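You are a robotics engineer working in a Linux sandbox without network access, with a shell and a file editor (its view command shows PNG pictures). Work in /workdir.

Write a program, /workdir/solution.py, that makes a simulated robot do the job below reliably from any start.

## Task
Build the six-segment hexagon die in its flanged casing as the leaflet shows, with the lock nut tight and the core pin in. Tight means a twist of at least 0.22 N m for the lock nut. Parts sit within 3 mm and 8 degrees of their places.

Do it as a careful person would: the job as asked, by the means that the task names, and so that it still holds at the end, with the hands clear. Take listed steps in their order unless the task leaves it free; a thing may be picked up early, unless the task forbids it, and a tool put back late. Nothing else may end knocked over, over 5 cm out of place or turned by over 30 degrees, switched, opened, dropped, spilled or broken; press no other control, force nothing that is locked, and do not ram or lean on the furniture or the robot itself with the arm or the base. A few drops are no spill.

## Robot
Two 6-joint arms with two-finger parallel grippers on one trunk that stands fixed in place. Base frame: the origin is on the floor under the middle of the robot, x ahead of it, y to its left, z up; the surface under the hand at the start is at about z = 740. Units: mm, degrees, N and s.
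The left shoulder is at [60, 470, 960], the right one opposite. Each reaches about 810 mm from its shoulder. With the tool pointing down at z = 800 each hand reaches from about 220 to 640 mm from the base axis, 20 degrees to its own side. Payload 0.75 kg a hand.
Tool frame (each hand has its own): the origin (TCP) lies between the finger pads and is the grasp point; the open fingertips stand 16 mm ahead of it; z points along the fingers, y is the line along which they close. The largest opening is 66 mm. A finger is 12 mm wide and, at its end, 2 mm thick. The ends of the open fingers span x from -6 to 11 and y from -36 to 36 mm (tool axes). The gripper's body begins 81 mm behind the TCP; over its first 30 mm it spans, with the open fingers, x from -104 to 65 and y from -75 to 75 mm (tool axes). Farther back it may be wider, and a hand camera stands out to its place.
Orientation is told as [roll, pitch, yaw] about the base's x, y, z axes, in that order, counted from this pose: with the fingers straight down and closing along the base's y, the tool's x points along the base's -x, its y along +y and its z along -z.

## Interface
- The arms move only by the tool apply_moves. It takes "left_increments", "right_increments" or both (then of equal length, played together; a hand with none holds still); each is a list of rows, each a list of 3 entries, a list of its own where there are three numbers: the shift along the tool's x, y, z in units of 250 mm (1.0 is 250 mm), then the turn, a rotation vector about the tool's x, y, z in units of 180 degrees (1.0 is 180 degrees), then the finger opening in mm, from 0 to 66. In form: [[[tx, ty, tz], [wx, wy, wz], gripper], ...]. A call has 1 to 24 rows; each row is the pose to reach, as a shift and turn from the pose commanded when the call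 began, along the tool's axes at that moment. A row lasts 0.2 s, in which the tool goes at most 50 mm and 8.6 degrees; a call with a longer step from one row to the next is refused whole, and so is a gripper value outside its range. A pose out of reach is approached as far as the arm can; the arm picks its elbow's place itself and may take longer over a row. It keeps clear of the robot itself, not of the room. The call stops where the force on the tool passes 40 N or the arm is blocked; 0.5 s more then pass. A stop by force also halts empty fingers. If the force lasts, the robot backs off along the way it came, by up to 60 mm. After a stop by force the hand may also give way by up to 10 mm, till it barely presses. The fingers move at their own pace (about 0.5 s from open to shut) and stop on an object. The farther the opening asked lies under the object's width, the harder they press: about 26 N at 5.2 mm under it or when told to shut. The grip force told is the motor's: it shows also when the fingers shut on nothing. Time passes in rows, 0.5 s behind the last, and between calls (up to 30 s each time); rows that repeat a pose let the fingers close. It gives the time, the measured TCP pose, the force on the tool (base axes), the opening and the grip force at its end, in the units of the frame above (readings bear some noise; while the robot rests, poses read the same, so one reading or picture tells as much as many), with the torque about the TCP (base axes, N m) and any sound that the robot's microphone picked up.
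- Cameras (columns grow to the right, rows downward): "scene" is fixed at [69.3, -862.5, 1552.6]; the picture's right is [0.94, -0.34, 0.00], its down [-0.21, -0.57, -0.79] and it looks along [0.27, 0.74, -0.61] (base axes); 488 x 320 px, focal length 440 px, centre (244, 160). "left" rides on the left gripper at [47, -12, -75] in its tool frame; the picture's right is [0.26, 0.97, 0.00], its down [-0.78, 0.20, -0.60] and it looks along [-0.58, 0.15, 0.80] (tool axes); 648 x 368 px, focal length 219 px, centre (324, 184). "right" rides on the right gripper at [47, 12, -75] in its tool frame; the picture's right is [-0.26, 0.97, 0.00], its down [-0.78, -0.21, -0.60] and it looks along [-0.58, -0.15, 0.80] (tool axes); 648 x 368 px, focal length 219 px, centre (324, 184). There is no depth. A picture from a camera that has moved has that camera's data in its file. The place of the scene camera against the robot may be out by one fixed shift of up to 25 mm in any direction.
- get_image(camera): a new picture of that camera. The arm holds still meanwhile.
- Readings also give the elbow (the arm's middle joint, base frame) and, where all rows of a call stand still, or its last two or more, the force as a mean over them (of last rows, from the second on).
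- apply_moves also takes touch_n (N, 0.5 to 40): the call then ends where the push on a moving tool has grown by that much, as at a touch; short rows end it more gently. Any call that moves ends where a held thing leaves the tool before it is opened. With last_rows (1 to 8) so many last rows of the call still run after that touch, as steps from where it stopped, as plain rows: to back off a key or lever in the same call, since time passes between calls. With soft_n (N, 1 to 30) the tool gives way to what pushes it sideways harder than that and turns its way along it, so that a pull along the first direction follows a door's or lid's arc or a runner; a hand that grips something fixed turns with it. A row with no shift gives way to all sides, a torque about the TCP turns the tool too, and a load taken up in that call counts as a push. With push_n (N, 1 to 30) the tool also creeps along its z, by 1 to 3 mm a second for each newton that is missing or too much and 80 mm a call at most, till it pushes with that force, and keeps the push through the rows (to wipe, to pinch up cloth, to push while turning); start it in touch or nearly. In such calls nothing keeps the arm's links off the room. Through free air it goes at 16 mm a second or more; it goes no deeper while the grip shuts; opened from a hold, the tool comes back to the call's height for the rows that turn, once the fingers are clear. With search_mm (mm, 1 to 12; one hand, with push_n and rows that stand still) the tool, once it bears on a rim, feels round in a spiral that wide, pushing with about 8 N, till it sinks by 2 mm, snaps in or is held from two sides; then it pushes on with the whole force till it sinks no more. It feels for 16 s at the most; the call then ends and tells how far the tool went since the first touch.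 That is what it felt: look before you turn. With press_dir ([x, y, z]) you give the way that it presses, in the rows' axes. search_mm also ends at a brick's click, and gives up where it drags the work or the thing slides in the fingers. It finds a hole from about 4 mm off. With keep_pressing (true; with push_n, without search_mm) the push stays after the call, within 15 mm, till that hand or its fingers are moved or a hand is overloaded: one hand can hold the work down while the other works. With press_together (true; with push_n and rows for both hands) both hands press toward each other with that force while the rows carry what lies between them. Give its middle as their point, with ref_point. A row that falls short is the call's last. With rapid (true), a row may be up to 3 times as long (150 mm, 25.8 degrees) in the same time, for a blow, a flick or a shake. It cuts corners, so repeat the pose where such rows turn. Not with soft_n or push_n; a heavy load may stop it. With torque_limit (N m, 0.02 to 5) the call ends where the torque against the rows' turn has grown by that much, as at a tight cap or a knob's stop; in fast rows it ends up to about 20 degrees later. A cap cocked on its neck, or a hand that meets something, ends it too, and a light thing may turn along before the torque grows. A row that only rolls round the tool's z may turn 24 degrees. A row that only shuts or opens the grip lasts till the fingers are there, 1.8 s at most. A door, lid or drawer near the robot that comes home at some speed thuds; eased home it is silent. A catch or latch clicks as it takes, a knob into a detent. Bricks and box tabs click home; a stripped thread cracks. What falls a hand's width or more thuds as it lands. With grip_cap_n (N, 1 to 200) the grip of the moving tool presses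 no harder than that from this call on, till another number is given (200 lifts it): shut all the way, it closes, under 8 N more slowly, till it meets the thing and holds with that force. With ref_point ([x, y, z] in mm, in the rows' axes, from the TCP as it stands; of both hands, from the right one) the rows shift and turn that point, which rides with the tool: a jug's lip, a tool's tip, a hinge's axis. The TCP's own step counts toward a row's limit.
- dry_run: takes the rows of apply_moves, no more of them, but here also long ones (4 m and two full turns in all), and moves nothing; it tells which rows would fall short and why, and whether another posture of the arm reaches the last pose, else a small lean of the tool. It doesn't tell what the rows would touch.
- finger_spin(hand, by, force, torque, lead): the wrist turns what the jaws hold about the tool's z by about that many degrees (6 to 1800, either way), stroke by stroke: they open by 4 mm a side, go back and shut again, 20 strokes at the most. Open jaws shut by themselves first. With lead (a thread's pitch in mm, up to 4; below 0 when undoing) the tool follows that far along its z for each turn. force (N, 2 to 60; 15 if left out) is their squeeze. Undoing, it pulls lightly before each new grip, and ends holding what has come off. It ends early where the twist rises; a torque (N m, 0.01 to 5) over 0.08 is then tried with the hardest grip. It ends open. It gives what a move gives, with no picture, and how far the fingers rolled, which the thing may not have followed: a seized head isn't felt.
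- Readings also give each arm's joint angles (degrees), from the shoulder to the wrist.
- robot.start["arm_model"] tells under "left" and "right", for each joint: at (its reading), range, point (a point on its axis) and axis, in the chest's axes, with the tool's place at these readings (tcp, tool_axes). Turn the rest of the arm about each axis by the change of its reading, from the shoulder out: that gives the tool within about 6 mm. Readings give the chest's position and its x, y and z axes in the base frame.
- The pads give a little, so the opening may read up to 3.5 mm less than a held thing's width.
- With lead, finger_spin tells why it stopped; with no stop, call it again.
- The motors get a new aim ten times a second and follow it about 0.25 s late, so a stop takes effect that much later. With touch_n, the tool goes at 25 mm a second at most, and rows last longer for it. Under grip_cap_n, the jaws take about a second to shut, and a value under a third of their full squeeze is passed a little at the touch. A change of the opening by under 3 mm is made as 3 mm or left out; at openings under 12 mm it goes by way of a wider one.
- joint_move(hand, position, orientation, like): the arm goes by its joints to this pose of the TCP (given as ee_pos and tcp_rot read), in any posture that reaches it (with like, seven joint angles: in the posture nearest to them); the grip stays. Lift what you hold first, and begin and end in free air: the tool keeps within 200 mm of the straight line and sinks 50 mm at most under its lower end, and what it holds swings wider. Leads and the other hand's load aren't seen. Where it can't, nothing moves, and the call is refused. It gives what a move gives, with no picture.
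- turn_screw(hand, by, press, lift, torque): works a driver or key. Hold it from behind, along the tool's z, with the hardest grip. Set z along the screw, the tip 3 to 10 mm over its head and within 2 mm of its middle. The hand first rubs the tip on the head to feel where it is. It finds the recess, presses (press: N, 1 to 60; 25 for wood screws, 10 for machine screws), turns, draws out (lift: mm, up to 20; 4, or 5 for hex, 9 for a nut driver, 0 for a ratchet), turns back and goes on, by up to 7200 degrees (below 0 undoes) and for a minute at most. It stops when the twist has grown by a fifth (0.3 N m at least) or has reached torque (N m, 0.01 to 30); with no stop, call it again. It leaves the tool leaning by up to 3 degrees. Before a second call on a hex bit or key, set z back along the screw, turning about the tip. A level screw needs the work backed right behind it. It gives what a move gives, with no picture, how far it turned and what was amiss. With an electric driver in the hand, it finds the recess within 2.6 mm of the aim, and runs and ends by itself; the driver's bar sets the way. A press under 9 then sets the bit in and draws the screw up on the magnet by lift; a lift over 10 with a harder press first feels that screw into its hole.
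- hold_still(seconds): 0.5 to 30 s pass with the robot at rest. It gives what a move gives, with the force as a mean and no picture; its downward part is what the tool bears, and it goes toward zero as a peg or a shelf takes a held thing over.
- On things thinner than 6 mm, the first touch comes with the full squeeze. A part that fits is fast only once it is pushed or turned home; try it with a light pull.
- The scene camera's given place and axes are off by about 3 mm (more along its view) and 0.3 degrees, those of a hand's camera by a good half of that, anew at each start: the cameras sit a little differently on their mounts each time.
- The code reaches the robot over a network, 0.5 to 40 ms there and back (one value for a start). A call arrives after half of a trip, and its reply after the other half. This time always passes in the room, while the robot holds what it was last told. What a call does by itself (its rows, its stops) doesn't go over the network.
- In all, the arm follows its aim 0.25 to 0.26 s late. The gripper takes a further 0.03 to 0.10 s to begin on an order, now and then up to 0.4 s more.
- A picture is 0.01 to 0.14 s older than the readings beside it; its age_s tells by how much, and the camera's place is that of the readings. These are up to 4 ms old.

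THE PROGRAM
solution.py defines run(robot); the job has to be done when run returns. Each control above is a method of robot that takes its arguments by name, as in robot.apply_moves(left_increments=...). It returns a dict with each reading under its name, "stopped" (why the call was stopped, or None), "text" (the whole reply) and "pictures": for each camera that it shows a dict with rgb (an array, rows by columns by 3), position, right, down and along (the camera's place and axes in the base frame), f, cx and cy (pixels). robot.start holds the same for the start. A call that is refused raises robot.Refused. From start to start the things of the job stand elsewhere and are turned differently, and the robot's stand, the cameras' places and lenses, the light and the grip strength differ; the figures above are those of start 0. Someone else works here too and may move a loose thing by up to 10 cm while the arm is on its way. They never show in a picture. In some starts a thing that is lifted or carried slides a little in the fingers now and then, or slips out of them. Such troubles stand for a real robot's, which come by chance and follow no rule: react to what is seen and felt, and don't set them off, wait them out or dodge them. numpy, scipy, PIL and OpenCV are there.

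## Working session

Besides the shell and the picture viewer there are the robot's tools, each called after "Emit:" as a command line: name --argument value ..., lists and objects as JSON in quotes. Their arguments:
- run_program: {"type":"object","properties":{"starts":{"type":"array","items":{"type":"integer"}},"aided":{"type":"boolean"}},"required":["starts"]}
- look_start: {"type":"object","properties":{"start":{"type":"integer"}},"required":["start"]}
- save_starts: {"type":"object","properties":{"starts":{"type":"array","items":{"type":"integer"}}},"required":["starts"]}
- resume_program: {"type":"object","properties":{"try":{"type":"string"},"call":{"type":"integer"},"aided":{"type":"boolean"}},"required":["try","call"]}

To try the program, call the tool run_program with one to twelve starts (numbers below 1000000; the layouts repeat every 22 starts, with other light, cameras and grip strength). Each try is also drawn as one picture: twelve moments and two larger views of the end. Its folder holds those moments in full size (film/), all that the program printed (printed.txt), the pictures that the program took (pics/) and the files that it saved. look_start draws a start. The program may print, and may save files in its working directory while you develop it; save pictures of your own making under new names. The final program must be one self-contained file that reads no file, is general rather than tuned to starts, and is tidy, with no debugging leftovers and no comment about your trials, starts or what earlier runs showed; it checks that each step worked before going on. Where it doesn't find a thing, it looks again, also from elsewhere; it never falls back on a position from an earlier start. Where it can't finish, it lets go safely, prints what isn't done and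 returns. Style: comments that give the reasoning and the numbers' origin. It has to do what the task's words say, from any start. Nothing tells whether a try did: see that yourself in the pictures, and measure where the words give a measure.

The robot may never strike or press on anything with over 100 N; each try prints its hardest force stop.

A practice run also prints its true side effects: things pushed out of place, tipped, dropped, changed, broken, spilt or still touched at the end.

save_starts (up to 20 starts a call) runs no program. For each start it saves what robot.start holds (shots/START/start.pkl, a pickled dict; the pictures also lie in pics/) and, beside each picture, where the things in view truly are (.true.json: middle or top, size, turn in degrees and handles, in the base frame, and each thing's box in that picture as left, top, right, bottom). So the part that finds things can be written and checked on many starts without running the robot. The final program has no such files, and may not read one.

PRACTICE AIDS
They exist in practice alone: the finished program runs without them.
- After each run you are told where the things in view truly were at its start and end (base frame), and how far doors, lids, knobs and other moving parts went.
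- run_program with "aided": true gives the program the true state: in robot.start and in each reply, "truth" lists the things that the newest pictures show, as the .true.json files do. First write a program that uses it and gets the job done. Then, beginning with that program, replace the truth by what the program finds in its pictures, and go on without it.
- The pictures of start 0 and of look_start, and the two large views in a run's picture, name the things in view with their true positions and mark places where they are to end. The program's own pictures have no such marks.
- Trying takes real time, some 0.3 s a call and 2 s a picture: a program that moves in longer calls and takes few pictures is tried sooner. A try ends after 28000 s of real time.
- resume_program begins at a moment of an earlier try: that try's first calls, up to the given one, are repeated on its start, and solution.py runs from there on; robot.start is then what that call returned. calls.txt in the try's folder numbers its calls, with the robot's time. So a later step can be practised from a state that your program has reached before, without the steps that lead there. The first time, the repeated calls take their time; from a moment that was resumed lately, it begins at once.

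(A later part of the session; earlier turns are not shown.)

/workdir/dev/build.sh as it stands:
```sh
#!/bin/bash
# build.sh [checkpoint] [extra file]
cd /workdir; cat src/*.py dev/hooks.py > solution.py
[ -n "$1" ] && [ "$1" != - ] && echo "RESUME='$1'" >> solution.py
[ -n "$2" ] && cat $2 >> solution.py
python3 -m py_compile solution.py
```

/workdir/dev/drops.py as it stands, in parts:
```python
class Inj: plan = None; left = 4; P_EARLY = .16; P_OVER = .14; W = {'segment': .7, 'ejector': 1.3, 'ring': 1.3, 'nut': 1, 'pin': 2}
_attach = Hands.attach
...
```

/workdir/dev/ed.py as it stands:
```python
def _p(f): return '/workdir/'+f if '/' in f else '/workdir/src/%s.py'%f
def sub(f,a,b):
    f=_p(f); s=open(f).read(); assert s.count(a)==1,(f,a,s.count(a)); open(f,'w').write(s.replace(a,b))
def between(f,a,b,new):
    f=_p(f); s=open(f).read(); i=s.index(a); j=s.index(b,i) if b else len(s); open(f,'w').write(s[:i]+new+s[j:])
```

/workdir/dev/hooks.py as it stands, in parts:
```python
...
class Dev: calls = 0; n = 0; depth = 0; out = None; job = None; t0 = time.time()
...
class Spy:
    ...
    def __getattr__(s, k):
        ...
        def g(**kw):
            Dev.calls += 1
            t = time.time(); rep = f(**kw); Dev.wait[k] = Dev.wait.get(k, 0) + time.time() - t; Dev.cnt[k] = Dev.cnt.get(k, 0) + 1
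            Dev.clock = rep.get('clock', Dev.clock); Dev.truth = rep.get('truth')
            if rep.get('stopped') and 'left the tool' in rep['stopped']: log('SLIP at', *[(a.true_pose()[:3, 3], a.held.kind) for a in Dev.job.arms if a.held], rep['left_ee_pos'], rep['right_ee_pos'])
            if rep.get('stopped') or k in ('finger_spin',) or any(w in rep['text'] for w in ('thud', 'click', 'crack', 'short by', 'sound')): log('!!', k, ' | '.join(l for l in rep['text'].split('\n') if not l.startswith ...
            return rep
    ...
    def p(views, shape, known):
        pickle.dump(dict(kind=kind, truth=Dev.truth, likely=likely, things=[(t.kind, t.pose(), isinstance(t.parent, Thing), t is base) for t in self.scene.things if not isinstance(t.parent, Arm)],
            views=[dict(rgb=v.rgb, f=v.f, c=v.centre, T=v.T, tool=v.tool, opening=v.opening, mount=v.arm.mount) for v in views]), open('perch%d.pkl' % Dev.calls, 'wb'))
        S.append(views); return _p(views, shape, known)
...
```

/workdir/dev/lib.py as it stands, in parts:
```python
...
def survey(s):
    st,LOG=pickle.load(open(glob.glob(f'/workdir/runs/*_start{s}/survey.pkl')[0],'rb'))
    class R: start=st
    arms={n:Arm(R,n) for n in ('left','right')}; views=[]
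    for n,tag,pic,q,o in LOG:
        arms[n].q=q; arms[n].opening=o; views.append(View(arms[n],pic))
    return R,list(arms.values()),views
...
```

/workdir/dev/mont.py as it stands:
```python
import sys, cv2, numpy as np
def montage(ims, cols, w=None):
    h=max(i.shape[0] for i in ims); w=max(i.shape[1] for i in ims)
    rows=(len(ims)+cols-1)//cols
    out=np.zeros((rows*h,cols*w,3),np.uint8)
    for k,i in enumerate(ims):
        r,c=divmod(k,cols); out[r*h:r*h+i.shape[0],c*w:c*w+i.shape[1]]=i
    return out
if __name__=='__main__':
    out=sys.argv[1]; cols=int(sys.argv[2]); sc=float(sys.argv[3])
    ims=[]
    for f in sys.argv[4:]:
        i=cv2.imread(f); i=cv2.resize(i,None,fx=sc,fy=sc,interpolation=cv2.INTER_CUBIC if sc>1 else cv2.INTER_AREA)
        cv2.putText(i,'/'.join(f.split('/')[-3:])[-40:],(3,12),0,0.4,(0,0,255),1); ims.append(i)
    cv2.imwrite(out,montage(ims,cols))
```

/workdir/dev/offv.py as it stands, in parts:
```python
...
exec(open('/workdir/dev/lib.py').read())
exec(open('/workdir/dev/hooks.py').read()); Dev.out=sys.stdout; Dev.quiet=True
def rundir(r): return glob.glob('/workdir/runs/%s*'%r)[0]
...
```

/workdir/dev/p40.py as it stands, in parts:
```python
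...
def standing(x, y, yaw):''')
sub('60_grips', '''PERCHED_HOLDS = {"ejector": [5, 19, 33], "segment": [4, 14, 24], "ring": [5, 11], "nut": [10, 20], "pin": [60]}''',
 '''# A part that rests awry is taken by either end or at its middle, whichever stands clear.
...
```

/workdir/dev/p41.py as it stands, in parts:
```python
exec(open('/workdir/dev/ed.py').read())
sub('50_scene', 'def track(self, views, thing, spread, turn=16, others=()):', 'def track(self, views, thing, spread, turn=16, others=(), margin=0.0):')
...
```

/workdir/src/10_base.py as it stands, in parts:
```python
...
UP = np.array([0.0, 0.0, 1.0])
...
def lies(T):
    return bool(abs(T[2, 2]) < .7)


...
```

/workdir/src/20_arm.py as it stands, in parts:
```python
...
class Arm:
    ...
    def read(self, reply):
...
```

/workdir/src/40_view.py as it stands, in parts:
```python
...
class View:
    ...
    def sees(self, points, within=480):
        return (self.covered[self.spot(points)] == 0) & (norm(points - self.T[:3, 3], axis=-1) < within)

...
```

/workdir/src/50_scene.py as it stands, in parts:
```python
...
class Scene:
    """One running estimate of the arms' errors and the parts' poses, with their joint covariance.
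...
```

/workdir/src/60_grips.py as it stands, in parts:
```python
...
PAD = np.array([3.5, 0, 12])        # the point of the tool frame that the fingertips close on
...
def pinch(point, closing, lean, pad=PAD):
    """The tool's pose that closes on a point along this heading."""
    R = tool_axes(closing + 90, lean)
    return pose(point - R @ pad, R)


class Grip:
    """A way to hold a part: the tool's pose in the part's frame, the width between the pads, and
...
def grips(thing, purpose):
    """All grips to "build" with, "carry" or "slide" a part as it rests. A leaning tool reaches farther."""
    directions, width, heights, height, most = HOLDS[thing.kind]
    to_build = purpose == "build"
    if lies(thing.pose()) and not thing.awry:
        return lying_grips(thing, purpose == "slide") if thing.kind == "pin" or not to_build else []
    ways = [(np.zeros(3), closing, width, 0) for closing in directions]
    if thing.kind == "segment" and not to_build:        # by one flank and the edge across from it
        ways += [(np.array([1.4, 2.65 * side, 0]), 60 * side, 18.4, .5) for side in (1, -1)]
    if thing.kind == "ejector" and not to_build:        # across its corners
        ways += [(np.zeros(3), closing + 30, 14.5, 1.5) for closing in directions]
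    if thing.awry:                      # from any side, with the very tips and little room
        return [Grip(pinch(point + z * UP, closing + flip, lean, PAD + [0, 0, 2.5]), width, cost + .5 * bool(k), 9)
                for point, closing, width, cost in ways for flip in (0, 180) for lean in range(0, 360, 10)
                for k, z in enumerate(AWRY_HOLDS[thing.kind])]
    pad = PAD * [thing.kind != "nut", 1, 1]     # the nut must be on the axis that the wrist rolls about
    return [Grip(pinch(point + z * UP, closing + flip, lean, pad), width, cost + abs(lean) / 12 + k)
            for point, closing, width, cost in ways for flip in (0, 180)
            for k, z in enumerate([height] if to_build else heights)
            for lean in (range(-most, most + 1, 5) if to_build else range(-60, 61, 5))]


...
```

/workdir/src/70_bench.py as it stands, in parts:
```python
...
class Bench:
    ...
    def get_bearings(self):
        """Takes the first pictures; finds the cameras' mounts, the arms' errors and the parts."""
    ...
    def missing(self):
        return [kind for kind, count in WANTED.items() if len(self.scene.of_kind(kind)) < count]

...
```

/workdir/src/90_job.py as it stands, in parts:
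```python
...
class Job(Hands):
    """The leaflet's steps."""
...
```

```bash
cd /workdir && cat > dev/p42.py <<'EOF'
exec(open('/workdir/dev/ed.py').read())
sub('60_grips', '''    if thing.awry:                      # from any side, with the very tips and little room
        return [Grip(pinch(point + z * UP, closing + flip, lean, PAD + [0, 0, 2.5]), width, cost + .5 * bool(k), 9)''',
'''    if thing.awry:                      # from any side; among other things, with the very tips and little room
        return [Grip(pinch(point + z * UP, closing + flip, lean, PAD + 2.5 * UP * thing.perched), width, cost + .5 * bool(k), 9)''')
sub('dev/hooks.py', "            Dev.calls += 1\n", "            Dev.calls += 1\n            if time.time() - Dev.t0 > 3000: raise RuntimeError('dev time cap')\n")
sub('dev/drops.py', "left = 4; P_EARLY = .16; P_OVER = .14; W = {'segment': .7, 'ejector': 1.3, 'ring': 1.3, 'nut': 1, 'pin': 2}", "left = 5; P_EARLY = .12; P_OVER = .14; W = {'segment': .25, 'ejector': .8, 'ring': 2, 'nut': 2, 'pin': 2.2}")
EOF
python3 dev/p42.py; cat dev/all12.sh; time bash dev/all12.sh 2>&1 | tail -30 | cut -c1-170
```

```text
export OMP_NUM_THREADS=1; cd /workdir; (timeout 500 python3 dev/an12.py 0 1 2 3 4 5 6 7 8 9 10 2>&1 | cut -c1-330 | tail -30) > /tmp/a.txt & (timeout 500 python3 dev/an12.py 11 12 13 14 15 16 17 18 19 20 21 2>&1 | cut -c1-330 | tail -30) > /tmp/b.txt; wait; cat /tmp/a.txt /tmp/b.txt
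0 13 1s l:eje20>(276,-32) r:eje0 r:seg0 r:seg0 r:SLIDEcas0>(300,-10) l:seg0 l:seg0 l:seg10 l:seg30>(444,88) l:seg0 l:rin0 r:nut0 r:pin10
1 12 0s r:eje0 r:seg0 r:SLIDEcas0>(300,-10) l:seg0 l:seg0 l:seg0 l:seg0 r:seg30>(552,-296) r:seg0 r:rin0 l:nut0 r:pin0
2 12 1s l:SLIDEcas15>(480,120) r:eje0>(336,4) l:eje0 l:seg0 l:seg0 l:seg0 l:seg0 l:SLIDEcas0>(320,0) r:seg10 r:rin10 r:nut0 r:pin30
3 12 1s l:SLIDEcas0>(290,30) r:eje0 l:seg0 l:seg0 l:seg0 l:seg0 l:seg5 l:seg20>(540,220) l:seg0 r:rin0 l:nut0 r:pin20
4 13 1s l:eje0 l:seg0 l:seg10 l:seg10 l:SLIDEcas0>(300,10) r:seg5 r:seg15>(444,-92) r:seg0 l:seg25>(456,100) l:seg0 l:rin0 r:nut0 r:pin35
5 14 1s l:SLIDEcas5>(510,180) r:eje55>(324,4) l:eje0 l:seg0 l:seg0 l:seg0 l:seg0 l:seg0 l:seg10 l:SLIDEcas0>(320,0) r:rin30>(456,-104) r:rin0 r:nut0 r:pin30
6 15 2s l:SLIDEcas25>(460,110) r:eje0>(285,23 L180) r:eje30>(300,52) l:eje0 l:seg0 l:seg0 l:seg10 l:seg10 l:SLIDEcas0>(320,0) r:seg0 l:seg45>(468,112) l:seg0 r:rin0 r:nut
7 15 1s r:eje20 r:seg0 r:SLIDEcas0>(290,-30) l:seg0 r:seg35>(480,-128) r:seg0 l:seg25>(468,112) l:seg0 r:seg25>(492,-140) r:seg0 l:seg40>(528,196) l:seg0 l:rin5 r:nut0 r:
8 13 1s l:SLIDEcas15>(480,140) r:eje0>(276,40) l:eje0 l:seg0 l:seg0 l:seg0 l:seg0 l:seg5 l:SLIDEcas0>(320,0) r:seg5 l:rin5 r:nut0 r:pin10
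9 13 1s l:eje60>(528,196) l:eje0 l:seg0 l:seg0 l:seg0 l:seg10 l:SLIDEcas0>(300,10) r:seg0 r:seg0 r:rin0 r:nut20>(456,-104) r:nut0 r:pin15
10 14 1s l:SLIDEcas0>(320,0) r:eje40>(480,-128) r:eje0 l:seg0 l:seg0 l:seg5 l:seg5 r:seg35>(480,-128) r:seg0 l:seg25>(528,196) l:seg0 l:rin0 r:nut0 r:pin45
11 12 1s l:eje0 l:seg0 l:seg0 l:seg0 l:seg10 l:SLIDEcas0>(320,0) r:seg0 r:seg20>(540,-224) r:seg0 r:rin0 r:nut0 r:pin5
12 15 1s l:SLIDEcas5>(450,100) l:SLIDEcas0>(300,10) r:eje0 r:seg0 l:seg0 r:seg5 r:seg20>(456,-104) r:seg0 r:seg35>(480,-128) r:seg0 r:seg30>(492,-140) r:seg0 r:rin0 r:nut
13 12 1s r:eje10 r:seg0 r:seg0 r:seg0 r:seg10 r:SLIDEcas0>(320,0) l:seg0 l:seg0 r:rin0 r:nut20>(480,-128) r:nut0 r:pin0
14 12 1s r:SLIDEcas0>(340,0) l:eje20 l:seg0 l:seg0 l:seg0 l:seg0 l:seg10 l:seg25>(468,112) l:seg0 l:rin0 r:nut0 r:pin30
15 12 1s r:eje0>(312,16) l:eje0 l:seg0 l:seg0 l:seg0 l:seg0 l:seg0 l:seg10 l:rin0 l:SLIDEcas0>(300,10) r:nut0 r:pin20
16 13 1s l:eje20 l:seg0 l:seg0 l:seg0 l:seg0 l:SLIDEcas0>(300,10) r:seg0 l:seg20>(552,244) l:seg0 r:rin0 l:nut35>(468,112) l:nut0 r:pin5
17 15 1s l:SLIDEcas5>(530,210) r:eje25>(288,-20) l:eje0 l:seg0 l:seg0 l:seg0 l:seg0 r:seg10>(336,4) l:seg0 r:seg0>(312,-8) l:seg0 l:rin0 l:nut20>(456,100) l:nut0 l:pin40
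18 13 1s l:eje15 l:seg0 l:seg0 l:seg0 l:seg0 l:seg0 l:seg0 l:rin25>(480,124) l:rin0 l:SLIDEcas0>(300,10) l:nut10>(420,64) l:nut0 r:pin0
19 14 1s r:eje5 r:seg10 r:SLIDEcas0>(320,0) l:seg0 l:seg5 l:seg25>(420,64) l:seg0 l:seg25>(468,112) l:seg0 r:seg20>(504,-320) r:seg0 l:rin0 r:nut0 r:pin0
20 12 0s r:eje0 r:seg0 r:seg0 r:seg0 r:seg5 r:SLIDEcas0>(300,-10) l:seg0 l:seg0 l:rin0 l:nut30>(432,76) l:nut0 r:pin5
21 16 2s r:eje0 l:seg0>(276,-20) r:seg0 l:seg15>(288,-44) r:seg0 l:seg0>(276,-20) r:seg0 l:seg0>(276,-20) r:seg0 l:seg0>(276,-20) r:seg0 l:seg0>(276,-20) r:seg0 r:rin0 r:
real	0m9.747s
user	0m18.296s
sys	0m0.913s
```

```bash
cd /workdir && cat > dev/tgb.py <<'EOF'
exec(open('/workdir/dev/lib.py').read())
for s in sys.argv[1:]:
    s=int(s); R,arms,views=survey(s); job=Job(R); job.arms=arms; job.scene=Scene(arms); job.survey=lambda: views; job.park=lambda a:None; n=[]
    job.look_at=lambda p,*a:(n.append(p.round()),[v for v in views if v.sees(p[None],330)[0]])[1]
    for a in arms: a.resync=lambda:None
    t0=time.time(); job.get_bearings(); print(s,'missing',job.missing(),'close looks',len(n),'awry',[t.kind for t in job.scene.things if t.awry],'lying',[t.kind for t in job.scene.things if lies(t.local)],len(job.scene.cov),'%.0fs'%(time.time()-t0),flush=True)
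EOF
export OMP_NUM_THREADS=1; python3 dev/tgb.py 50 57 44 2>&1 | tail & python3 dev/tgb.py 46 54 48 2>&1 | tail; wait; dev/build.sh - dev/drops.py
```

```text
46 missing [] close looks 0 awry [] lying [] 116 27s
54 missing [] close looks 0 awry [] lying [] 116 34s
48 missing [] close looks 0 awry [] lying [] 116 31s
50 missing [] close looks 1 awry [] lying ['ejector'] 116 78s
57 missing [] close looks 0 awry [] lying [] 116 34s
44 missing [] close looks 1 awry [] lying [] 116 13s
```

Emit:
run_program --starts '[59,60,61,62,63,64,65,66,67,68,69,70]' --aided true

```text
start 59: the program ran to its end; ended at 1390 s after 806 calls; force stops 0; side effects: none; picture: runs/031_start59/film.png
truly, at the start (base frame, mm): flanged casing middle [521.0, 161.0, 757.0], turned -122.0 degrees; hex ejector middle [396.0, -159.0, 759.0], turned 54.0 degrees; carbide segment middle [454.0, 67.0, 754.0], turned 73.0 degrees; carbide segment middle [424.0, 115.0, 754.0], turned -82.0 degrees; carbide segment middle [374.0, -20.0, 754.0], turned -29.0 degrees; carbide segment middle [406.0, 456.0, 754.0], turned 21.0 degrees; carbide segment middle [287.0, 189.0, 754.0], turned -142.0 degrees; carbide segment middle [338.0, 116.0, 754.0], turned -155.0 degrees; clamp ring middle [262.0, -52.0, 748.0], turned -33.0 degrees; core pin middle [525.0, -38.0, 779.0], turned -112.0 degrees; lock nut middle [354.0, -88.0, 755.0], turned -62.0 degrees; pin block middle [533.0, -19.0, 753.0], turned -112.0 degrees; leaflet middle [745.0, 128.0, 873.0], turned -83.0 degrees; blue piercing punch middle [510.0, 521.0, 779.0], turned -90.0 degrees
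truly, at the end (base frame, mm): flanged casing middle [310.0, 11.0, 757.0], turned -136.0 degrees; hex ejector middle [310.0, 11.0, 767.0], turned 45.0 degrees; carbide segment middle [313.0, -2.0, 776.0], turned -76.0 degrees; carbide segment middle [298.0, 14.0, 776.0], turned 165.0 degrees; carbide segment middle [322.0, 7.0, 776.0], turned -16.0 degrees; carbide segment middle [307.0, 23.0, 776.0], turned 105.0 degrees; carbide segment middle [301.0, 2.0, 776.0], turned -136.0 degrees; carbide segment middle [319.0, 19.0, 776.0], turned 44.0 degrees; clamp ring middle [310.0, 10.0, 782.0], turned -16.0 degrees; core pin middle [310.0, 10.0, 781.0], turned -122.0 degrees; lock nut middle [310.0, 11.0, 781.0], turned -150.0 degrees; pin block middle [532.0, -21.0, 753.0], turned -112.0 degrees; keeper disc middle [390.0, 575.0, 748.0], turned -75.0 degrees; blue piercing punch middle [510.0, 521.0, 779.0], turned -90.0 degrees; yellow hexagon punch middle [510.0, 565.0, 778.0], turned -90.0 degrees; punch stand middle [510.0, 565.0, 752.0], turned -90.0 degrees
Trouble: the left arm's move ended early (dropped)
Trouble: the segment is not where it was
Trouble: the left arm's move ended early (dropped)
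Trouble: the left arm's move ended early (dropped)
The die is built; the nut bore 0.38 N m.
calls 806 real 1914 cpu 106 {'joint': (20, 14), 'apply': (637, 1565), 'get_i': (149, 157)}

start 60: the program ran to its end; ended at 2244 s after 1517 calls; force stops 0; side effects: hex punch is still touched; picture: runs/031_start60/film.png
truly, at the start (base frame, mm): flanged casing middle [429.0, 288.0, 757.0], turned 163.0 degrees; hex ejector middle [587.0, 121.0, 759.0], turned -18.0 degrees; carbide segment middle [381.0, -66.0, 754.0], turned 173.0 degrees; carbide segment middle [475.0, 87.0, 754.0], turned 135.0 degrees; carbide segment middle [560.0, 216.0, 754.0], turned 35.0 degrees; carbide segment middle [386.0, 177.0, 754.0], turned 69.0 degrees; carbide segment middle [637.0, 214.0, 754.0], turned 110.0 degrees; carbide segment middle [472.0, 127.0, 754.0], turned 39.0 degrees; clamp ring middle [361.0, -176.0, 748.0], turned -162.0 degrees; core pin middle [472.0, -86.0, 779.0], turned -109.0 degrees; lock nut middle [577.0, 25.0, 755.0], turned -75.0 degrees; pin block middle [479.0, -66.0, 753.0], turned -109.0 degrees; thumb nut middle [385.0, 500.0, 748.0], turned -90.0 degrees; keeper disc middle [490.0, 475.0, 748.0], turned -75.0 degrees; blue piercing punch middle [610.0, 421.0, 779.0], turned -90.0 degrees; yellow hexagon punch middle [610.0, 465.0, 778.0], turned -90.0 degrees
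truly, at the end (base frame, mm): flanged casing middle [435.0, 285.0, 757.0], turned 133.0 degrees; core pin middle [412.0, 127.0, 745.0], turned -129.0 degrees; lock nut middle [435.0, 285.0, 781.0], turned -82.0 degrees; pin block middle [478.0, -65.0, 753.0], turned -110.0 degrees; keeper disc middle [490.0, 475.0, 748.0], turned -75.0 degrees; blue piercing punch middle [610.0, 421.0, 779.0], turned -90.0 degrees; punch stand middle [610.0, 465.0, 752.0], turned -90.0 degrees; yellow hexagon punch middle [610.0, 465.0, 778.0], turned -90.0 degrees; red upsetting punch middle [610.0, 509.0, 779.0], turned -90.0 degrees
Trouble: the left arm's move ended early (dropped)
Trouble: the left arm's move ended early (dropped)
Trouble: the left arm's move ended early (dropped)
Trouble: the left arm's move ended early (dropped)
Trouble: the left arm's move ended early (dropped)
EXC RuntimeError('dev time cap')
calls 1518 real 3001 cpu 154 {'joint': (25, 18), 'apply': (1206, 2417), 'get_i': (286, 270)}

start 61: the program ran to its end; ended at 1067 s after 625 calls; force stops 0; side effects: none; picture: runs/031_start61/film.png
truly, at the start (base frame, mm): flanged casing middle [571.0, 202.0, 757.0], turned -163.0 degrees; hex ejector middle [617.0, -125.0, 759.0], turned -71.0 degrees; carbide segment middle [420.0, 258.0, 754.0], turned 49.0 degrees; carbide segment middle [355.0, -75.0, 754.0], turned -32.0 degrees; carbide segment middle [460.0, 96.0, 754.0], turned 170.0 degrees; carbide segment middle [525.0, -112.0, 754.0], turned -82.0 degrees; carbide segment middle [355.0, 24.0, 754.0], turned -159.0 degrees; carbide segment middle [446.0, 325.0, 754.0], turned -153.0 degrees; clamp ring middle [366.0, 90.0, 748.0], turned -28.0 degrees; core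 pin middle [450.0, -104.0, 779.0], turned -54.0 degrees; lock nut middle [528.0, 51.0, 755.0], turned -114.0 degrees; pin block middle [438.0, -87.0, 753.0], turned -54.0 degrees; blue piercing punch middle [560.0, 471.0, 779.0], turned -90.0 degrees; yellow hexagon punch middle [560.0, 515.0, 778.0], turned -90.0 degrees; keeper disc middle [440.0, 525.0, 748.0], turned -75.0 degrees; punch stand middle [560.0, 515.0, 752.0], turned -90.0 degrees
truly, at the end (base frame, mm): flanged casing middle [546.0, 225.0, 757.0], turned 174.0 degrees; hex ejector middle [546.0, 225.0, 767.0], turned 54.0 degrees; carbide segment middle [558.0, 224.0, 776.0], turned -6.0 degrees; carbide segment middle [538.0, 215.0, 776.0], turned -126.0 degrees; carbide segment middle [550.0, 213.0, 776.0], turned -66.0 degrees; core pin middle [573.0, 173.0, 745.0], turned -99.0 degrees; lock nut middle [546.0, 225.0, 781.0], turned 150.0 degrees; leaflet middle [761.0, 195.0, 873.0], turned -87.0 degrees; blue piercing punch middle [560.0, 471.0, 779.0], turned -90.0 degrees; pin block middle [436.0, -83.0, 753.0], turned -54.0 degrees; yellow hexagon punch middle [560.0, 515.0, 778.0], turned -90.0 degrees; punch stand middle [560.0, 515.0, 752.0], turned -90.0 degrees; red upsetting punch middle [560.0, 559.0, 779.0], turned -90.0 degrees; keeper disc middle [440.0, 525.0, 748.0], turned -75.0 degrees
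Trouble: the left arm's move ended early (dropped)
Trouble: the left arm's move ended early (dropped)
Trouble: the left arm's move ended early (dropped)
Trouble: no way to take hold of the pin
Trouble: no way to take hold of the pin
Trouble: no way to take hold of the pin
Trouble: no way to take hold of the pin
Trouble: no way to take hold of the pin
Trouble: no way to take hold of the pin
Not done: pin
calls 625 real 1528 cpu 82 {'joint': (20, 14), 'apply': (493, 1163), 'get_i': (112, 125)}

start 62: the program ran to its end; ended at 764 s after 497 calls; force stops 0; side effects: hex nut is still touched; picture: runs/031_start62/film.png
truly, at the start (base frame, mm): flanged casing middle [382.0, 262.0, 757.0], turned 47.0 degrees; hex ejector middle [557.0, 120.0, 759.0], turned -24.0 degrees; carbide segment middle [443.0, 181.0, 754.0], turned -68.0 degrees; carbide segment middle [278.0, -24.0, 754.0], turned 65.0 degrees; carbide segment middle [333.0, -35.0, 754.0], turned 124.0 degrees; carbide segment middle [360.0, 100.0, 754.0], turned 107.0 degrees; carbide segment middle [326.0, 178.0, 754.0], turned -174.0 degrees; carbide segment middle [377.0, 57.0, 754.0], turned -98.0 degrees; clamp ring middle [562.0, 48.0, 748.0], turned -80.0 degrees; core pin middle [400.0, -155.0, 779.0], turned -78.0 degrees; lock nut middle [436.0, -6.0, 755.0], turned 176.0 degrees; pin block middle [395.0, -134.0, 753.0], turned -78.0 degrees; blue piercing punch middle [510.0, 421.0, 779.0], turned -90.0 degrees; yellow hexagon punch middle [510.0, 465.0, 778.0], turned -90.0 degrees; red upsetting punch middle [510.0, 509.0, 779.0], turned -90.0 degrees; keeper disc middle [390.0, 475.0, 748.0], turned -75.0 degrees
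truly, at the end (base frame, mm): flanged casing middle [295.0, 14.0, 757.0], turned 44.0 degrees; hex ejector middle [296.0, 14.0, 767.0], turned -16.0 degrees; carbide segment middle [299.0, 2.0, 776.0], turned -76.0 degrees; carbide segment middle [292.0, 26.0, 776.0], turned 105.0 degrees; carbide segment middle [308.0, 11.0, 776.0], turned -15.0 degrees; carbide segment middle [304.0, 23.0, 776.0], turned 45.0 degrees; carbide segment middle [287.0, 5.0, 776.0], turned -136.0 degrees; carbide segment middle [284.0, 17.0, 776.0], turned 164.0 degrees; clamp ring middle [295.0, 14.0, 782.0], turned -75.0 degrees; core pin middle [400.0, -155.0, 779.0], turned -78.0 degrees; lock nut middle [346.0, 183.0, 967.0], turned -126.0 degrees; blue piercing punch middle [510.0, 421.0, 779.0], turned -90.0 degrees; keeper disc middle [390.0, 475.0, 748.0], turned -75.0 degrees; yellow hexagon punch middle [510.0, 465.0, 778.0], turned -90.0 degrees; punch stand middle [510.0, 465.0, 752.0], turned -90.0 degrees; pin block middle [395.0, -134.0, 753.0], turned -78.0 degrees
Trouble: the left arm's move ended early (stopped in row 7 (left hand): the held thing left the tool; the commanded pose is now the measured one)
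Trouble: the left arm's move ended early (dropped)
Trouble: the nut is turned otherwise than it seemed
Trouble: the left arm's move was refused (row 4 steps farther than a row can; nothing moved)
Trouble: the left arm's move was refused (row 4 steps farther than a row can; nothing moved)
Trouble: the left arm's move was refused (row 4 steps farther than a row can; nothing moved)
Trouble: the left arm's move was refused (row 4 steps farther than a row can; nothing moved)
Trouble: the left arm's move was refused (row 4 steps farther than a row can; nothing moved)
Trouble: the left arm's move was refused (row 4 steps farther than a row can; nothing moved)
Trouble: the left arm's move was refused (row 4 steps farther than a row can; nothing moved)
Trouble: the left arm's move was refused (row 4 steps farther than a row can; nothing moved)
Not done: nut, tight nut, pin
calls 497 real 1141 cpu 57 {'joint': (20, 16), 'apply': (372, 881), 'get_i': (97, 113)}

start 63: the program ran to its end; ended at 1044 s after 641 calls; force stops 0; side effects: hex segment5 is still touched; picture: runs/031_start63/film.png
truly, at the start (base frame, mm): flanged casing middle [414.0, -105.0, 757.0], turned -73.0 degrees; hex ejector middle [520.0, -121.0, 759.0], turned 88.0 degrees; carbide segment middle [307.0, 158.0, 754.0], turned 118.0 degrees; carbide segment middle [560.0, 69.0, 754.0], turned 105.0 degrees; carbide segment middle [489.0, 86.0, 754.0], turned -91.0 degrees; carbide segment middle [528.0, -65.0, 754.0], turned -32.0 degrees; carbide segment middle [491.0, -7.0, 754.0], turned -161.0 degrees; carbide segment middle [627.0, -189.0, 754.0], turned 10.0 degrees; clamp ring middle [523.0, 215.0, 748.0], turned 147.0 degrees; core pin middle [522.0, -235.0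, 779.0], turned -97.0 degrees; lock nut middle [401.0, -215.0, 755.0], turned 113.0 degrees; pin block middle [525.0, -215.0, 753.0], turned -97.0 degrees; thumb nut middle [335.0, 450.0, 748.0], turned -90.0 degrees; blue piercing punch middle [560.0, 371.0, 779.0], turned -90.0 degrees; keeper disc middle [440.0, 425.0, 748.0], turned -75.0 degrees; yellow hexagon punch middle [560.0, 415.0, 778.0], turned -90.0 degrees
truly, at the end (base frame, mm): flanged casing middle [333.0, -5.0, 757.0], turned -75.0 degrees; hex ejector middle [333.0, -5.0, 767.0], turned 105.0 degrees; carbide segment middle [346.0, -8.0, 776.0], turned -15.0 degrees; carbide segment middle [343.0, 4.0, 776.0], turned 45.0 degrees; carbide segment middle [325.0, -14.0, 776.0], turned -136.0 degrees; carbide segment middle [337.0, -17.0, 776.0], turned -75.0 degrees; carbide segment middle [321.0, -2.0, 776.0], turned 164.0 degrees; carbide segment middle [376.0, -118.0, 943.0], turned -74.0 degrees; clamp ring middle [523.0, 215.0, 748.0], turned 147.0 degrees; core pin middle [522.0, -235.0, 779.0], turned -97.0 degrees; lock nut middle [401.0, -215.0, 755.0], turned 113.0 degrees; thumb nut middle [335.0, 450.0, 748.0], turned -90.0 degrees; pin block middle [525.0, -215.0, 753.0], turned -97.0 degrees; keeper disc middle [440.0, 425.0, 748.0], turned -75.0 degrees; cassette base middle [465.0, 580.0, 769.0], turned -90.0 degrees; yellow hexagon punch middle [560.0, 415.0, 778.0], turned -90.0 degrees
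Trouble: the right arm's move ended early (dropped)
Trouble: the right arm's move ended early (dropped)
Trouble: the right arm's move ended early (dropped)
Trouble: the right arm's move was refused (row 7 steps farther than a row can; nothing moved)
Trouble: the right arm's move was refused (row 5 steps farther than a row can; nothing moved)
Trouble: the right arm's move was refused (row 6 steps farther than a row can; nothing moved)
Trouble: the right arm's move was refused (row 6 steps farther than a row can; nothing moved)
Trouble: the right arm's move was refused (row 6 steps farther than a row can; nothing moved)
Trouble: the right arm's move was refused (row 6 steps farther than a row can; nothing moved)
Trouble: the right arm's move was refused (row 6 steps farther than a row can; nothing moved)
Trouble: the right arm's move was refused (row 6 steps farther than a row can; nothing moved)
Not done: segment, ring, nut, tight nut, pin
calls 641 real 1442 cpu 81 {'joint': (21, 18), 'apply': (489, 1082), 'get_i': (123, 136)}

start 64: the program ran to its end; ended at 891 s after 477 calls; force stops 0; side effects: none; picture: runs/031_start64/film.png
truly, at the start (base frame, mm): flanged casing middle [308.0, -172.0, 757.0], turned -98.0 degrees; hex ejector middle [399.0, -67.0, 759.0], turned -76.0 degrees; carbide segment middle [443.0, -111.0, 754.0], turned -149.0 degrees; carbide segment middle [513.0, -102.0, 754.0], turned 136.0 degrees; carbide segment middle [426.0, 264.0, 754.0], turned 18.0 degrees; carbide segment middle [493.0, -188.0, 754.0], turned 134.0 degrees; carbide segment middle [472.0, 93.0, 754.0], turned -81.0 degrees; carbide segment middle [385.0, -22.0, 754.0], turned -147.0 degrees; clamp ring middle [400.0, 60.0, 748.0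], turned 129.0 degrees; core pin middle [581.0, -256.0, 779.0], turned -97.0 degrees; lock nut middle [538.0, 8.0, 755.0], turned -110.0 degrees; blue piercing punch middle [560.0, 371.0, 779.0], turned -90.0 degrees; pin block middle [584.0, -235.0, 753.0], turned -97.0 degrees; keeper disc middle [440.0, 425.0, 748.0], turned -75.0 degrees; thumb nut middle [335.0, 450.0, 748.0], turned -90.0 degrees; yellow hexagon punch middle [560.0, 415.0, 778.0], turned -90.0 degrees
truly, at the end (base frame, mm): flanged casing middle [332.0, -1.0, 757.0], turned -100.0 degrees; clamp ring middle [400.0, 61.0, 748.0], turned 129.0 degrees; core pin middle [581.0, -256.0, 779.0], turned -97.0 degrees; lock nut middle [538.0, 8.0, 755.0], turned -110.0 degrees; yellow hexagon punch middle [560.0, 415.0, 778.0], turned -90.0 degrees; red upsetting punch middle [560.0, 459.0, 779.0], turned -90.0 degrees; keeper disc middle [440.0, 425.0, 748.0], turned -75.0 degrees; blue piercing punch middle [560.0, 371.0, 779.0], turned -90.0 degrees; punch stand middle [560.0, 415.0, 752.0], turned -90.0 degrees; cassette base middle [465.0, 580.0, 769.0], turned -90.0 degrees; leaflet middle [764.0, 580.0, 873.0], turned -90.0 degrees; pin block middle [584.0, -235.0, 753.0], turned -97.0 degrees
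Trouble: the right arm's move ended early (dropped)
Trouble: the left arm's move ended early (dropped)
Trouble: no way to take hold of the segment
Trouble: no way to take hold of the segment
Trouble: no way to take hold of the segment
Trouble: no way to take hold of the segment
Trouble: no way to take hold of the segment
Trouble: no way to take hold of the segment
Not done: segment, ring, nut, tight nut, pin
calls 477 real 1420 cpu 239 {'joint': (11, 8), 'apply': (360, 899), 'get_i': (106, 116)}

start 65: the program ran to its end; ended at 1298 s after 745 calls; force stops 0; side effects: none; picture: runs/031_start65/film.png
truly, at the start (base frame, mm): flanged casing middle [316.0, -193.0, 757.0], turned -117.0 degrees; hex ejector middle [282.0, -105.0, 759.0], turned 0.0 degrees; carbide segment middle [531.0, 87.0, 754.0], turned 55.0 degrees; carbide segment middle [480.0, 293.0, 754.0], turned -67.0 degrees; carbide segment middle [393.0, 111.0, 754.0], turned -35.0 degrees; carbide segment middle [410.0, 159.0, 754.0], turned 59.0 degrees; carbide segment middle [453.0, 244.0, 754.0], turned -85.0 degrees; carbide segment middle [413.0, 272.0, 754.0], turned 29.0 degrees; clamp ring middle [353.0, 9.0, 748.0], turned 83.0 degrees; core pin middle [562.0, -160.0, 779.0], turned -66.0 degrees; lock nut middle [427.0, -154.0, 755.0], turned 59.0 degrees; pin block middle [553.0, -141.0, 753.0], turned -66.0 degrees; blue piercing punch middle [510.0, 421.0, 779.0], turned -90.0 degrees; yellow hexagon punch middle [510.0, 465.0, 778.0], turned -90.0 degrees; leaflet middle [740.0, 35.0, 873.0], turned -92.0 degrees; keeper disc middle [390.0, 475.0, 748.0], turned -75.0 degrees
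truly, at the end (base frame, mm): flanged casing middle [319.0, -190.0, 757.0], turned -133.0 degrees; hex ejector middle [319.0, -190.0, 767.0], turned -13.0 degrees; carbide segment middle [311.0, -199.0, 776.0], turned -132.0 degrees; carbide segment middle [331.0, -193.0, 776.0], turned -13.0 degrees; carbide segment middle [323.0, -202.0, 776.0], turned -73.0 degrees; carbide segment middle [307.0, -187.0, 776.0], turned 168.0 degrees; clamp ring middle [319.0, -190.0, 782.0], turned 48.0 degrees; core pin middle [319.0, -190.0, 781.0], turned 172.0 degrees; lock nut middle [319.0, -190.0, 781.0], turned -28.0 degrees; thumb nut middle [285.0, 500.0, 748.0], turned -90.0 degrees; keeper disc middle [390.0, 475.0, 748.0], turned -75.0 degrees; blue piercing punch middle [510.0, 421.0, 779.0], turned -90.0 degrees; pin block middle [551.0, -142.0, 753.0], turned -68.0 degrees; yellow hexagon punch middle [510.0, 465.0, 778.0], turned -90.0 degrees; red upsetting punch middle [510.0, 509.0, 779.0], turned -90.0 degrees; punch stand middle [510.0, 465.0, 752.0], turned -90.0 degrees
Trouble: the right arm's move ended early (stopped in row 6 (right hand): the held thing left the tool; the commanded pose is now the measured one)
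Trouble: the right arm's move ended early (dropped)
Trouble: the right arm's move ended early (dropped)
The die is built; the nut bore 0.38 N m.
calls 745 real 1797 cpu 105 {'joint': (20, 14), 'apply': (589, 1362), 'get_i': (136, 154)}

start 66: the program ran to its end; ended at 1535 s after 825 calls; force stops 0; side effects: none; picture: runs/031_start66/film.png
truly, at the start (base frame, mm): flanged casing middle [333.0, -122.0, 757.0], turned 169.0 degrees; hex ejector middle [540.0, 58.0, 759.0], turned 121.0 degrees; carbide segment middle [384.0, -45.0, 754.0], turned 35.0 degrees; carbide segment middle [460.0, 226.0, 754.0], turned -21.0 degrees; carbide segment middle [518.0, 276.0, 754.0], turned 130.0 degrees; carbide segment middle [551.0, 22.0, 754.0], turned 65.0 degrees; carbide segment middle [336.0, -6.0, 754.0], turned -152.0 degrees; carbide segment middle [453.0, 38.0, 754.0], turned 98.0 degrees; clamp ring middle [400.0, 194.0, 748.0], turned -173.0 degrees; core pin middle [556.0, -133.0, 779.0], turned -100.0 degrees; lock nut middle [428.0, -212.0, 755.0], turned 102.0 degrees; pin block middle [559.0, -112.0, 753.0], turned -100.0 degrees; blue piercing punch middle [510.0, 421.0, 779.0], turned -90.0 degrees; keeper disc middle [390.0, 475.0, 748.0], turned -75.0 degrees; thumb nut middle [285.0, 500.0, 748.0], turned -90.0 degrees; leaflet middle [730.0, -10.0, 873.0], turned -93.0 degrees
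truly, at the end (base frame, mm): flanged casing middle [313.0, -8.0, 757.0], turned 169.0 degrees; hex ejector middle [312.0, -7.0, 767.0], turned 109.0 degrees; carbide segment middle [304.0, -17.0, 776.0], turned -131.0 degrees; carbide segment middle [320.0, 2.0, 776.0], turned 50.0 degrees; carbide segment middle [308.0, 4.0, 776.0], turned 110.0 degrees; carbide segment middle [317.0, -19.0, 776.0], turned -70.0 degrees; carbide segment middle [300.0, -5.0, 776.0], turned 169.0 degrees; carbide segment middle [325.0, -9.0, 776.0], turned -10.0 degrees; clamp ring middle [312.0, -8.0, 782.0], turned 50.0 degrees; lock nut middle [352.0, -64.0, 766.0], turned 32.0 degrees; thumb nut middle [285.0, 500.0, 748.0], turned -90.0 degrees; keeper disc middle [390.0, 475.0, 748.0], turned -75.0 degrees; blue piercing punch middle [510.0, 421.0, 779.0], turned -90.0 degrees; yellow hexagon punch middle [510.0, 465.0, 778.0], turned -90.0 degrees; red upsetting punch middle [510.0, 509.0, 779.0], turned -90.0 degrees; punch stand middle [510.0, 465.0, 752.0], turned -90.0 degrees
Trouble: the left arm's move ended early (dropped)
Trouble: the right arm's move ended early (dropped)
Trouble: the right arm's move ended early (dropped)
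Trouble: can't find the nut
Trouble: can't find the nut
Trouble: can't find the nut
Trouble: can't find the nut
Trouble: can't find the nut
Not done: nut, tight nut, pin
calls 825 real 2194 cpu 412 {'joint': (14, 11), 'apply': (610, 1499), 'get_i': (201, 208)}

start 67: the program ran to its end; ended at 833 s after 476 calls; force stops 0; side effects: none; picture: runs/031_start67/film.png
truly, at the start (base frame, mm): flanged casing middle [299.0, -90.0, 757.0], turned -22.0 degrees; hex ejector middle [465.0, -338.0, 759.0], turned -146.0 degrees; carbide segment middle [386.0, -155.0, 754.0], turned -82.0 degrees; carbide segment middle [270.0, 152.0, 754.0], turned 65.0 degrees; carbide segment middle [381.0, 140.0, 754.0], turned -172.0 degrees; carbide segment middle [473.0, 167.0, 754.0], turned -91.0 degrees; carbide segment middle [616.0, -126.0, 754.0], turned -23.0 degrees; carbide segment middle [395.0, 93.0, 754.0], turned 77.0 degrees; clamp ring middle [259.0, -248.0, 748.0], turned 107.0 degrees; core pin middle [490.0, -199.0, 779.0], turned -93.0 degrees; lock nut middle [416.0, 7.0, 755.0], turned 113.0 degrees; pin block middle [491.0, -178.0, 753.0], turned -93.0 degrees; blue piercing punch middle [510.0, 321.0, 779.0], turned -90.0 degrees
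truly, at the end (base frame, mm): flanged casing middle [296.0, -10.0, 757.0], turned -24.0 degrees; carbide segment middle [308.0, -15.0, 776.0], turned -24.0 degrees; carbide segment middle [295.0, 3.0, 776.0], turned 95.0 degrees; carbide segment middle [285.0, -4.0, 776.0], turned 156.0 degrees; carbide segment middle [286.0, -17.0, 776.0], turned -144.0 degrees; carbide segment middle [297.0, -22.0, 776.0], turned -84.0 degrees; carbide segment middle [307.0, -2.0, 776.0], turned 36.0 degrees; clamp ring middle [252.0, -343.0, 764.0], turned 79.0 degrees; core pin middle [490.0, -199.0, 779.0], turned -93.0 degrees; lock nut middle [416.0, 7.0, 755.0], turned 113.0 degrees; cassette base middle [415.0, 530.0, 769.0], turned -90.0 degrees; red upsetting punch middle [510.0, 409.0, 779.0], turned -90.0 degrees; punch stand middle [510.0, 365.0, 752.0], turned -90.0 degrees; leaflet middle [714.0, 530.0, 873.0], turned -90.0 degrees; pin block middle [491.0, -178.0, 753.0], turned -93.0 degrees
Trouble: the right arm's move ended early (dropped)
Trouble: the right arm's move ended early (dropped)
Trouble: no way to take hold of the ring
Trouble: no way to take hold of the ring
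Trouble: no way to take hold of the ring
Trouble: no way to take hold of the ring
Trouble: no way to take hold of the ring
Trouble: no way to take hold of the ring
Not done: ring, nut, tight nut, pin
calls 476 real 1188 cpu 114 {'joint': (12, 9), 'apply': (363, 863), 'get_i': (101, 117)}

start 68: the program ran to its end; ended at 1181 s after 675 calls; force stops 0; side effects: none; picture: runs/031_start68/film.png
truly, at the start (base frame, mm): flanged casing middle [509.0, 44.0, 757.0], turned -76.0 degrees; hex ejector middle [467.0, -167.0, 759.0], turned -66.0 degrees; carbide segment middle [353.0, 124.0, 754.0], turned 9.0 degrees; carbide segment middle [454.0, 192.0, 754.0], turned 100.0 degrees; carbide segment middle [429.0, 82.0, 754.0], turned -157.0 degrees; carbide segment middle [642.0, 87.0, 754.0], turned 148.0 degrees; carbide segment middle [530.0, 163.0, 754.0], turned 133.0 degrees; carbide segment middle [434.0, -11.0, 754.0], turned 137.0 degrees; clamp ring middle [603.0, -162.0, 748.0], turned 72.0 degrees; core pin middle [611.0, -86.0, 779.0], turned -91.0 degrees; lock nut middle [470.0, -108.0, 755.0], turned -1.0 degrees; blue piercing punch middle [560.0, 471.0, 779.0], turned -90.0 degrees; stripper plate middle [670.0, -610.0, 746.0], turned -90.0 degrees; keeper disc middle [440.0, 525.0, 748.0], turned -75.0 degrees; yellow hexagon punch middle [560.0, 515.0, 778.0], turned -90.0 degrees; pin block middle [611.0, -65.0, 753.0], turned -91.0 degrees
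truly, at the end (base frame, mm): flanged casing middle [333.0, 7.0, 757.0], turned -92.0 degrees; hex ejector middle [333.0, 8.0, 767.0], turned -32.0 degrees; carbide segment middle [333.0, 20.0, 776.0], turned 88.0 degrees; carbide segment middle [344.0, 1.0, 776.0], turned -32.0 degrees; carbide segment middle [332.0, -5.0, 776.0], turned -92.0 degrees; carbide segment middle [344.0, 14.0, 776.0], turned 28.0 degrees; carbide segment middle [322.0, 15.0, 776.0], turned 148.0 degrees; core pin middle [332.0, 8.0, 781.0], turned 173.0 degrees; lock nut middle [333.0, 7.0, 781.0], turned -46.0 degrees; pin block middle [612.0, -65.0, 753.0], turned -90.0 degrees
Trouble: the right arm's move ended early (dropped)
Trouble: the fingers did not get round the pin
Trouble: the fingers did not get round the pin
The die is built; the nut bore 0.30 N m.
calls 675 real 1718 cpu 94 {'joint': (16, 12), 'apply': (539, 1350), 'get_i': (120, 124)}

start 69: the program ran to its end; ended at 942 s after 565 calls; force stops 0; side effects: none; picture: runs/031_start69/film.png
truly, at the start (base frame, mm): flanged casing middle [466.0, 270.0, 757.0], turned 159.0 degrees; hex ejector middle [464.0, -76.0, 759.0], turned -6.0 degrees; carbide segment middle [402.0, 65.0, 754.0], turned 76.0 degrees; carbide segment middle [447.0, 90.0, 754.0], turned 114.0 degrees; carbide segment middle [442.0, 46.0, 754.0], turned -82.0 degrees; carbide segment middle [496.0, 434.0, 754.0], turned 15.0 degrees; carbide segment middle [443.0, 130.0, 754.0], turned -168.0 degrees; carbide segment middle [615.0, 168.0, 754.0], turned 72.0 degrees; clamp ring middle [373.0, -44.0, 748.0], turned -4.0 degrees; core pin middle [575.0, -97.0, 779.0], turned -75.0 degrees; lock nut middle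 [525.0, 126.0, 755.0], turned 79.0 degrees; blue piercing punch middle [560.0, 521.0, 779.0], turned -90.0 degrees; yellow hexagon punch middle [560.0, 565.0, 778.0], turned -90.0 degrees; keeper disc middle [440.0, 575.0, 748.0], turned -75.0 degrees; punch stand middle [560.0, 565.0, 752.0], turned -90.0 degrees; red upsetting punch middle [560.0, 609.0, 779.0], turned -90.0 degrees
truly, at the end (base frame, mm): flanged casing middle [334.0, -5.0, 757.0], turned 126.0 degrees; hex ejector middle [334.0, -5.0, 767.0], turned 66.0 degrees; carbide segment middle [327.0, 5.0, 776.0], turned 126.0 degrees; carbide segment middle [339.0, 7.0, 776.0], turned 66.0 degrees; carbide segment middle [329.0, -16.0, 776.0], turned -114.0 degrees; carbide segment middle [347.0, -3.0, 776.0], turned 6.0 degrees; carbide segment middle [321.0, -6.0, 776.0], turned -174.0 degrees; carbide segment middle [342.0, -15.0, 776.0], turned -54.0 degrees; core pin middle [334.0, -5.0, 781.0], turned -16.0 degrees; lock nut middle [334.0, -5.0, 781.0], turned 61.0 degrees; thumb nut middle [335.0, 600.0, 748.0], turned -90.0 degrees; pin block middle [569.0, -76.0, 753.0], turned -76.0 degrees; keeper disc middle [440.0, 575.0, 748.0], turned -75.0 degrees; blue piercing punch middle [560.0, 521.0, 779.0], turned -90.0 degrees; yellow hexagon punch middle [560.0, 565.0, 778.0], turned -90.0 degrees; punch stand middle [560.0, 565.0, 752.0], turned -90.0 degrees
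Trouble: the left arm's move ended early (dropped)
Trouble: the left arm's move ended early (dropped)
Trouble: the left arm's move ended early (dropped)
The die is built; the nut bore 0.34 N m.
calls 565 real 1464 cpu 83 {'joint': (22, 15), 'apply': (436, 1076), 'get_i': (107, 127)}

start 70: the program ran to its end; ended at 1132 s after 673 calls; force stops 0; side effects: none; picture: runs/031_start70/film.png
truly, at the start (base frame, mm): flanged casing middle [412.0, 99.0, 757.0], turned 22.0 degrees; hex ejector middle [348.0, 7.0, 759.0], turned 42.0 degrees; carbide segment middle [467.0, -3.0, 754.0], turned 7.0 degrees; carbide segment middle [475.0, -81.0, 754.0], turned -70.0 degrees; carbide segment middle [493.0, 271.0, 754.0], turned 162.0 degrees; carbide segment middle [501.0, -35.0, 754.0], turned -105.0 degrees; carbide segment middle [555.0, 141.0, 754.0], turned 90.0 degrees; carbide segment middle [528.0, 28.0, 754.0], turned -94.0 degrees; clamp ring middle [422.0, 274.0, 748.0], turned -134.0 degrees; core pin middle [631.0, -103.0, 779.0], turned -105.0 degrees; lock nut middle [314.0, -89.0, 755.0], turned 128.0 degrees; blue piercing punch middle [560.0, 471.0, 779.0], turned -90.0 degrees; keeper disc middle [440.0, 525.0, 748.0], turned -75.0 degrees; thumb nut middle [335.0, 550.0, 748.0], turned -90.0 degrees; pin block middle [636.0, -83.0, 753.0], turned -105.0 degrees; yellow hexagon punch middle [560.0, 515.0, 778.0], turned -90.0 degrees
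truly, at the end (base frame, mm): flanged casing middle [335.0, 16.0, 757.0], turned 1.0 degrees; hex ejector middle [335.0, 16.0, 767.0], turned 61.0 degrees; carbide segment middle [342.0, 6.0, 776.0], turned -59.0 degrees; carbide segment middle [329.0, 5.0, 776.0], turned -119.0 degrees; carbide segment middle [250.0, -16.0, 746.0], turned -167.0 degrees; carbide segment middle [348.0, 16.0, 776.0], turned 1.0 degrees; carbide segment middle [328.0, 27.0, 776.0], turned 121.0 degrees; carbide segment middle [341.0, 27.0, 776.0], turned 61.0 degrees; clamp ring middle [335.0, 16.0, 782.0], turned 121.0 degrees; lock nut middle [335.0, 16.0, 781.0], turned 82.0 degrees; thumb nut middle [335.0, 550.0, 748.0], turned -90.0 degrees; keeper disc middle [440.0, 525.0, 748.0], turned -75.0 degrees; blue piercing punch middle [560.0, 471.0, 779.0], turned -90.0 degrees; pin block middle [636.0, -83.0, 753.0], turned -106.0 degrees; yellow hexagon punch middle [560.0, 515.0, 778.0], turned -90.0 degrees; red upsetting punch middle [560.0, 559.0, 779.0], turned -90.0 degrees
Trouble: the left arm's move ended early (dropped)
Trouble: the left arm's move ended early (dropped)
Trouble: the right arm's move ended early (dropped)
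Trouble: the right arm's move ended early (dropped)
Trouble: the right arm's move ended early (dropped)
The die is built; the nut bore 0.33 N m.
calls 673 real 1567 cpu 73 {'joint': (24, 19), 'apply': (526, 1215), 'get_i': (123, 139)}
```

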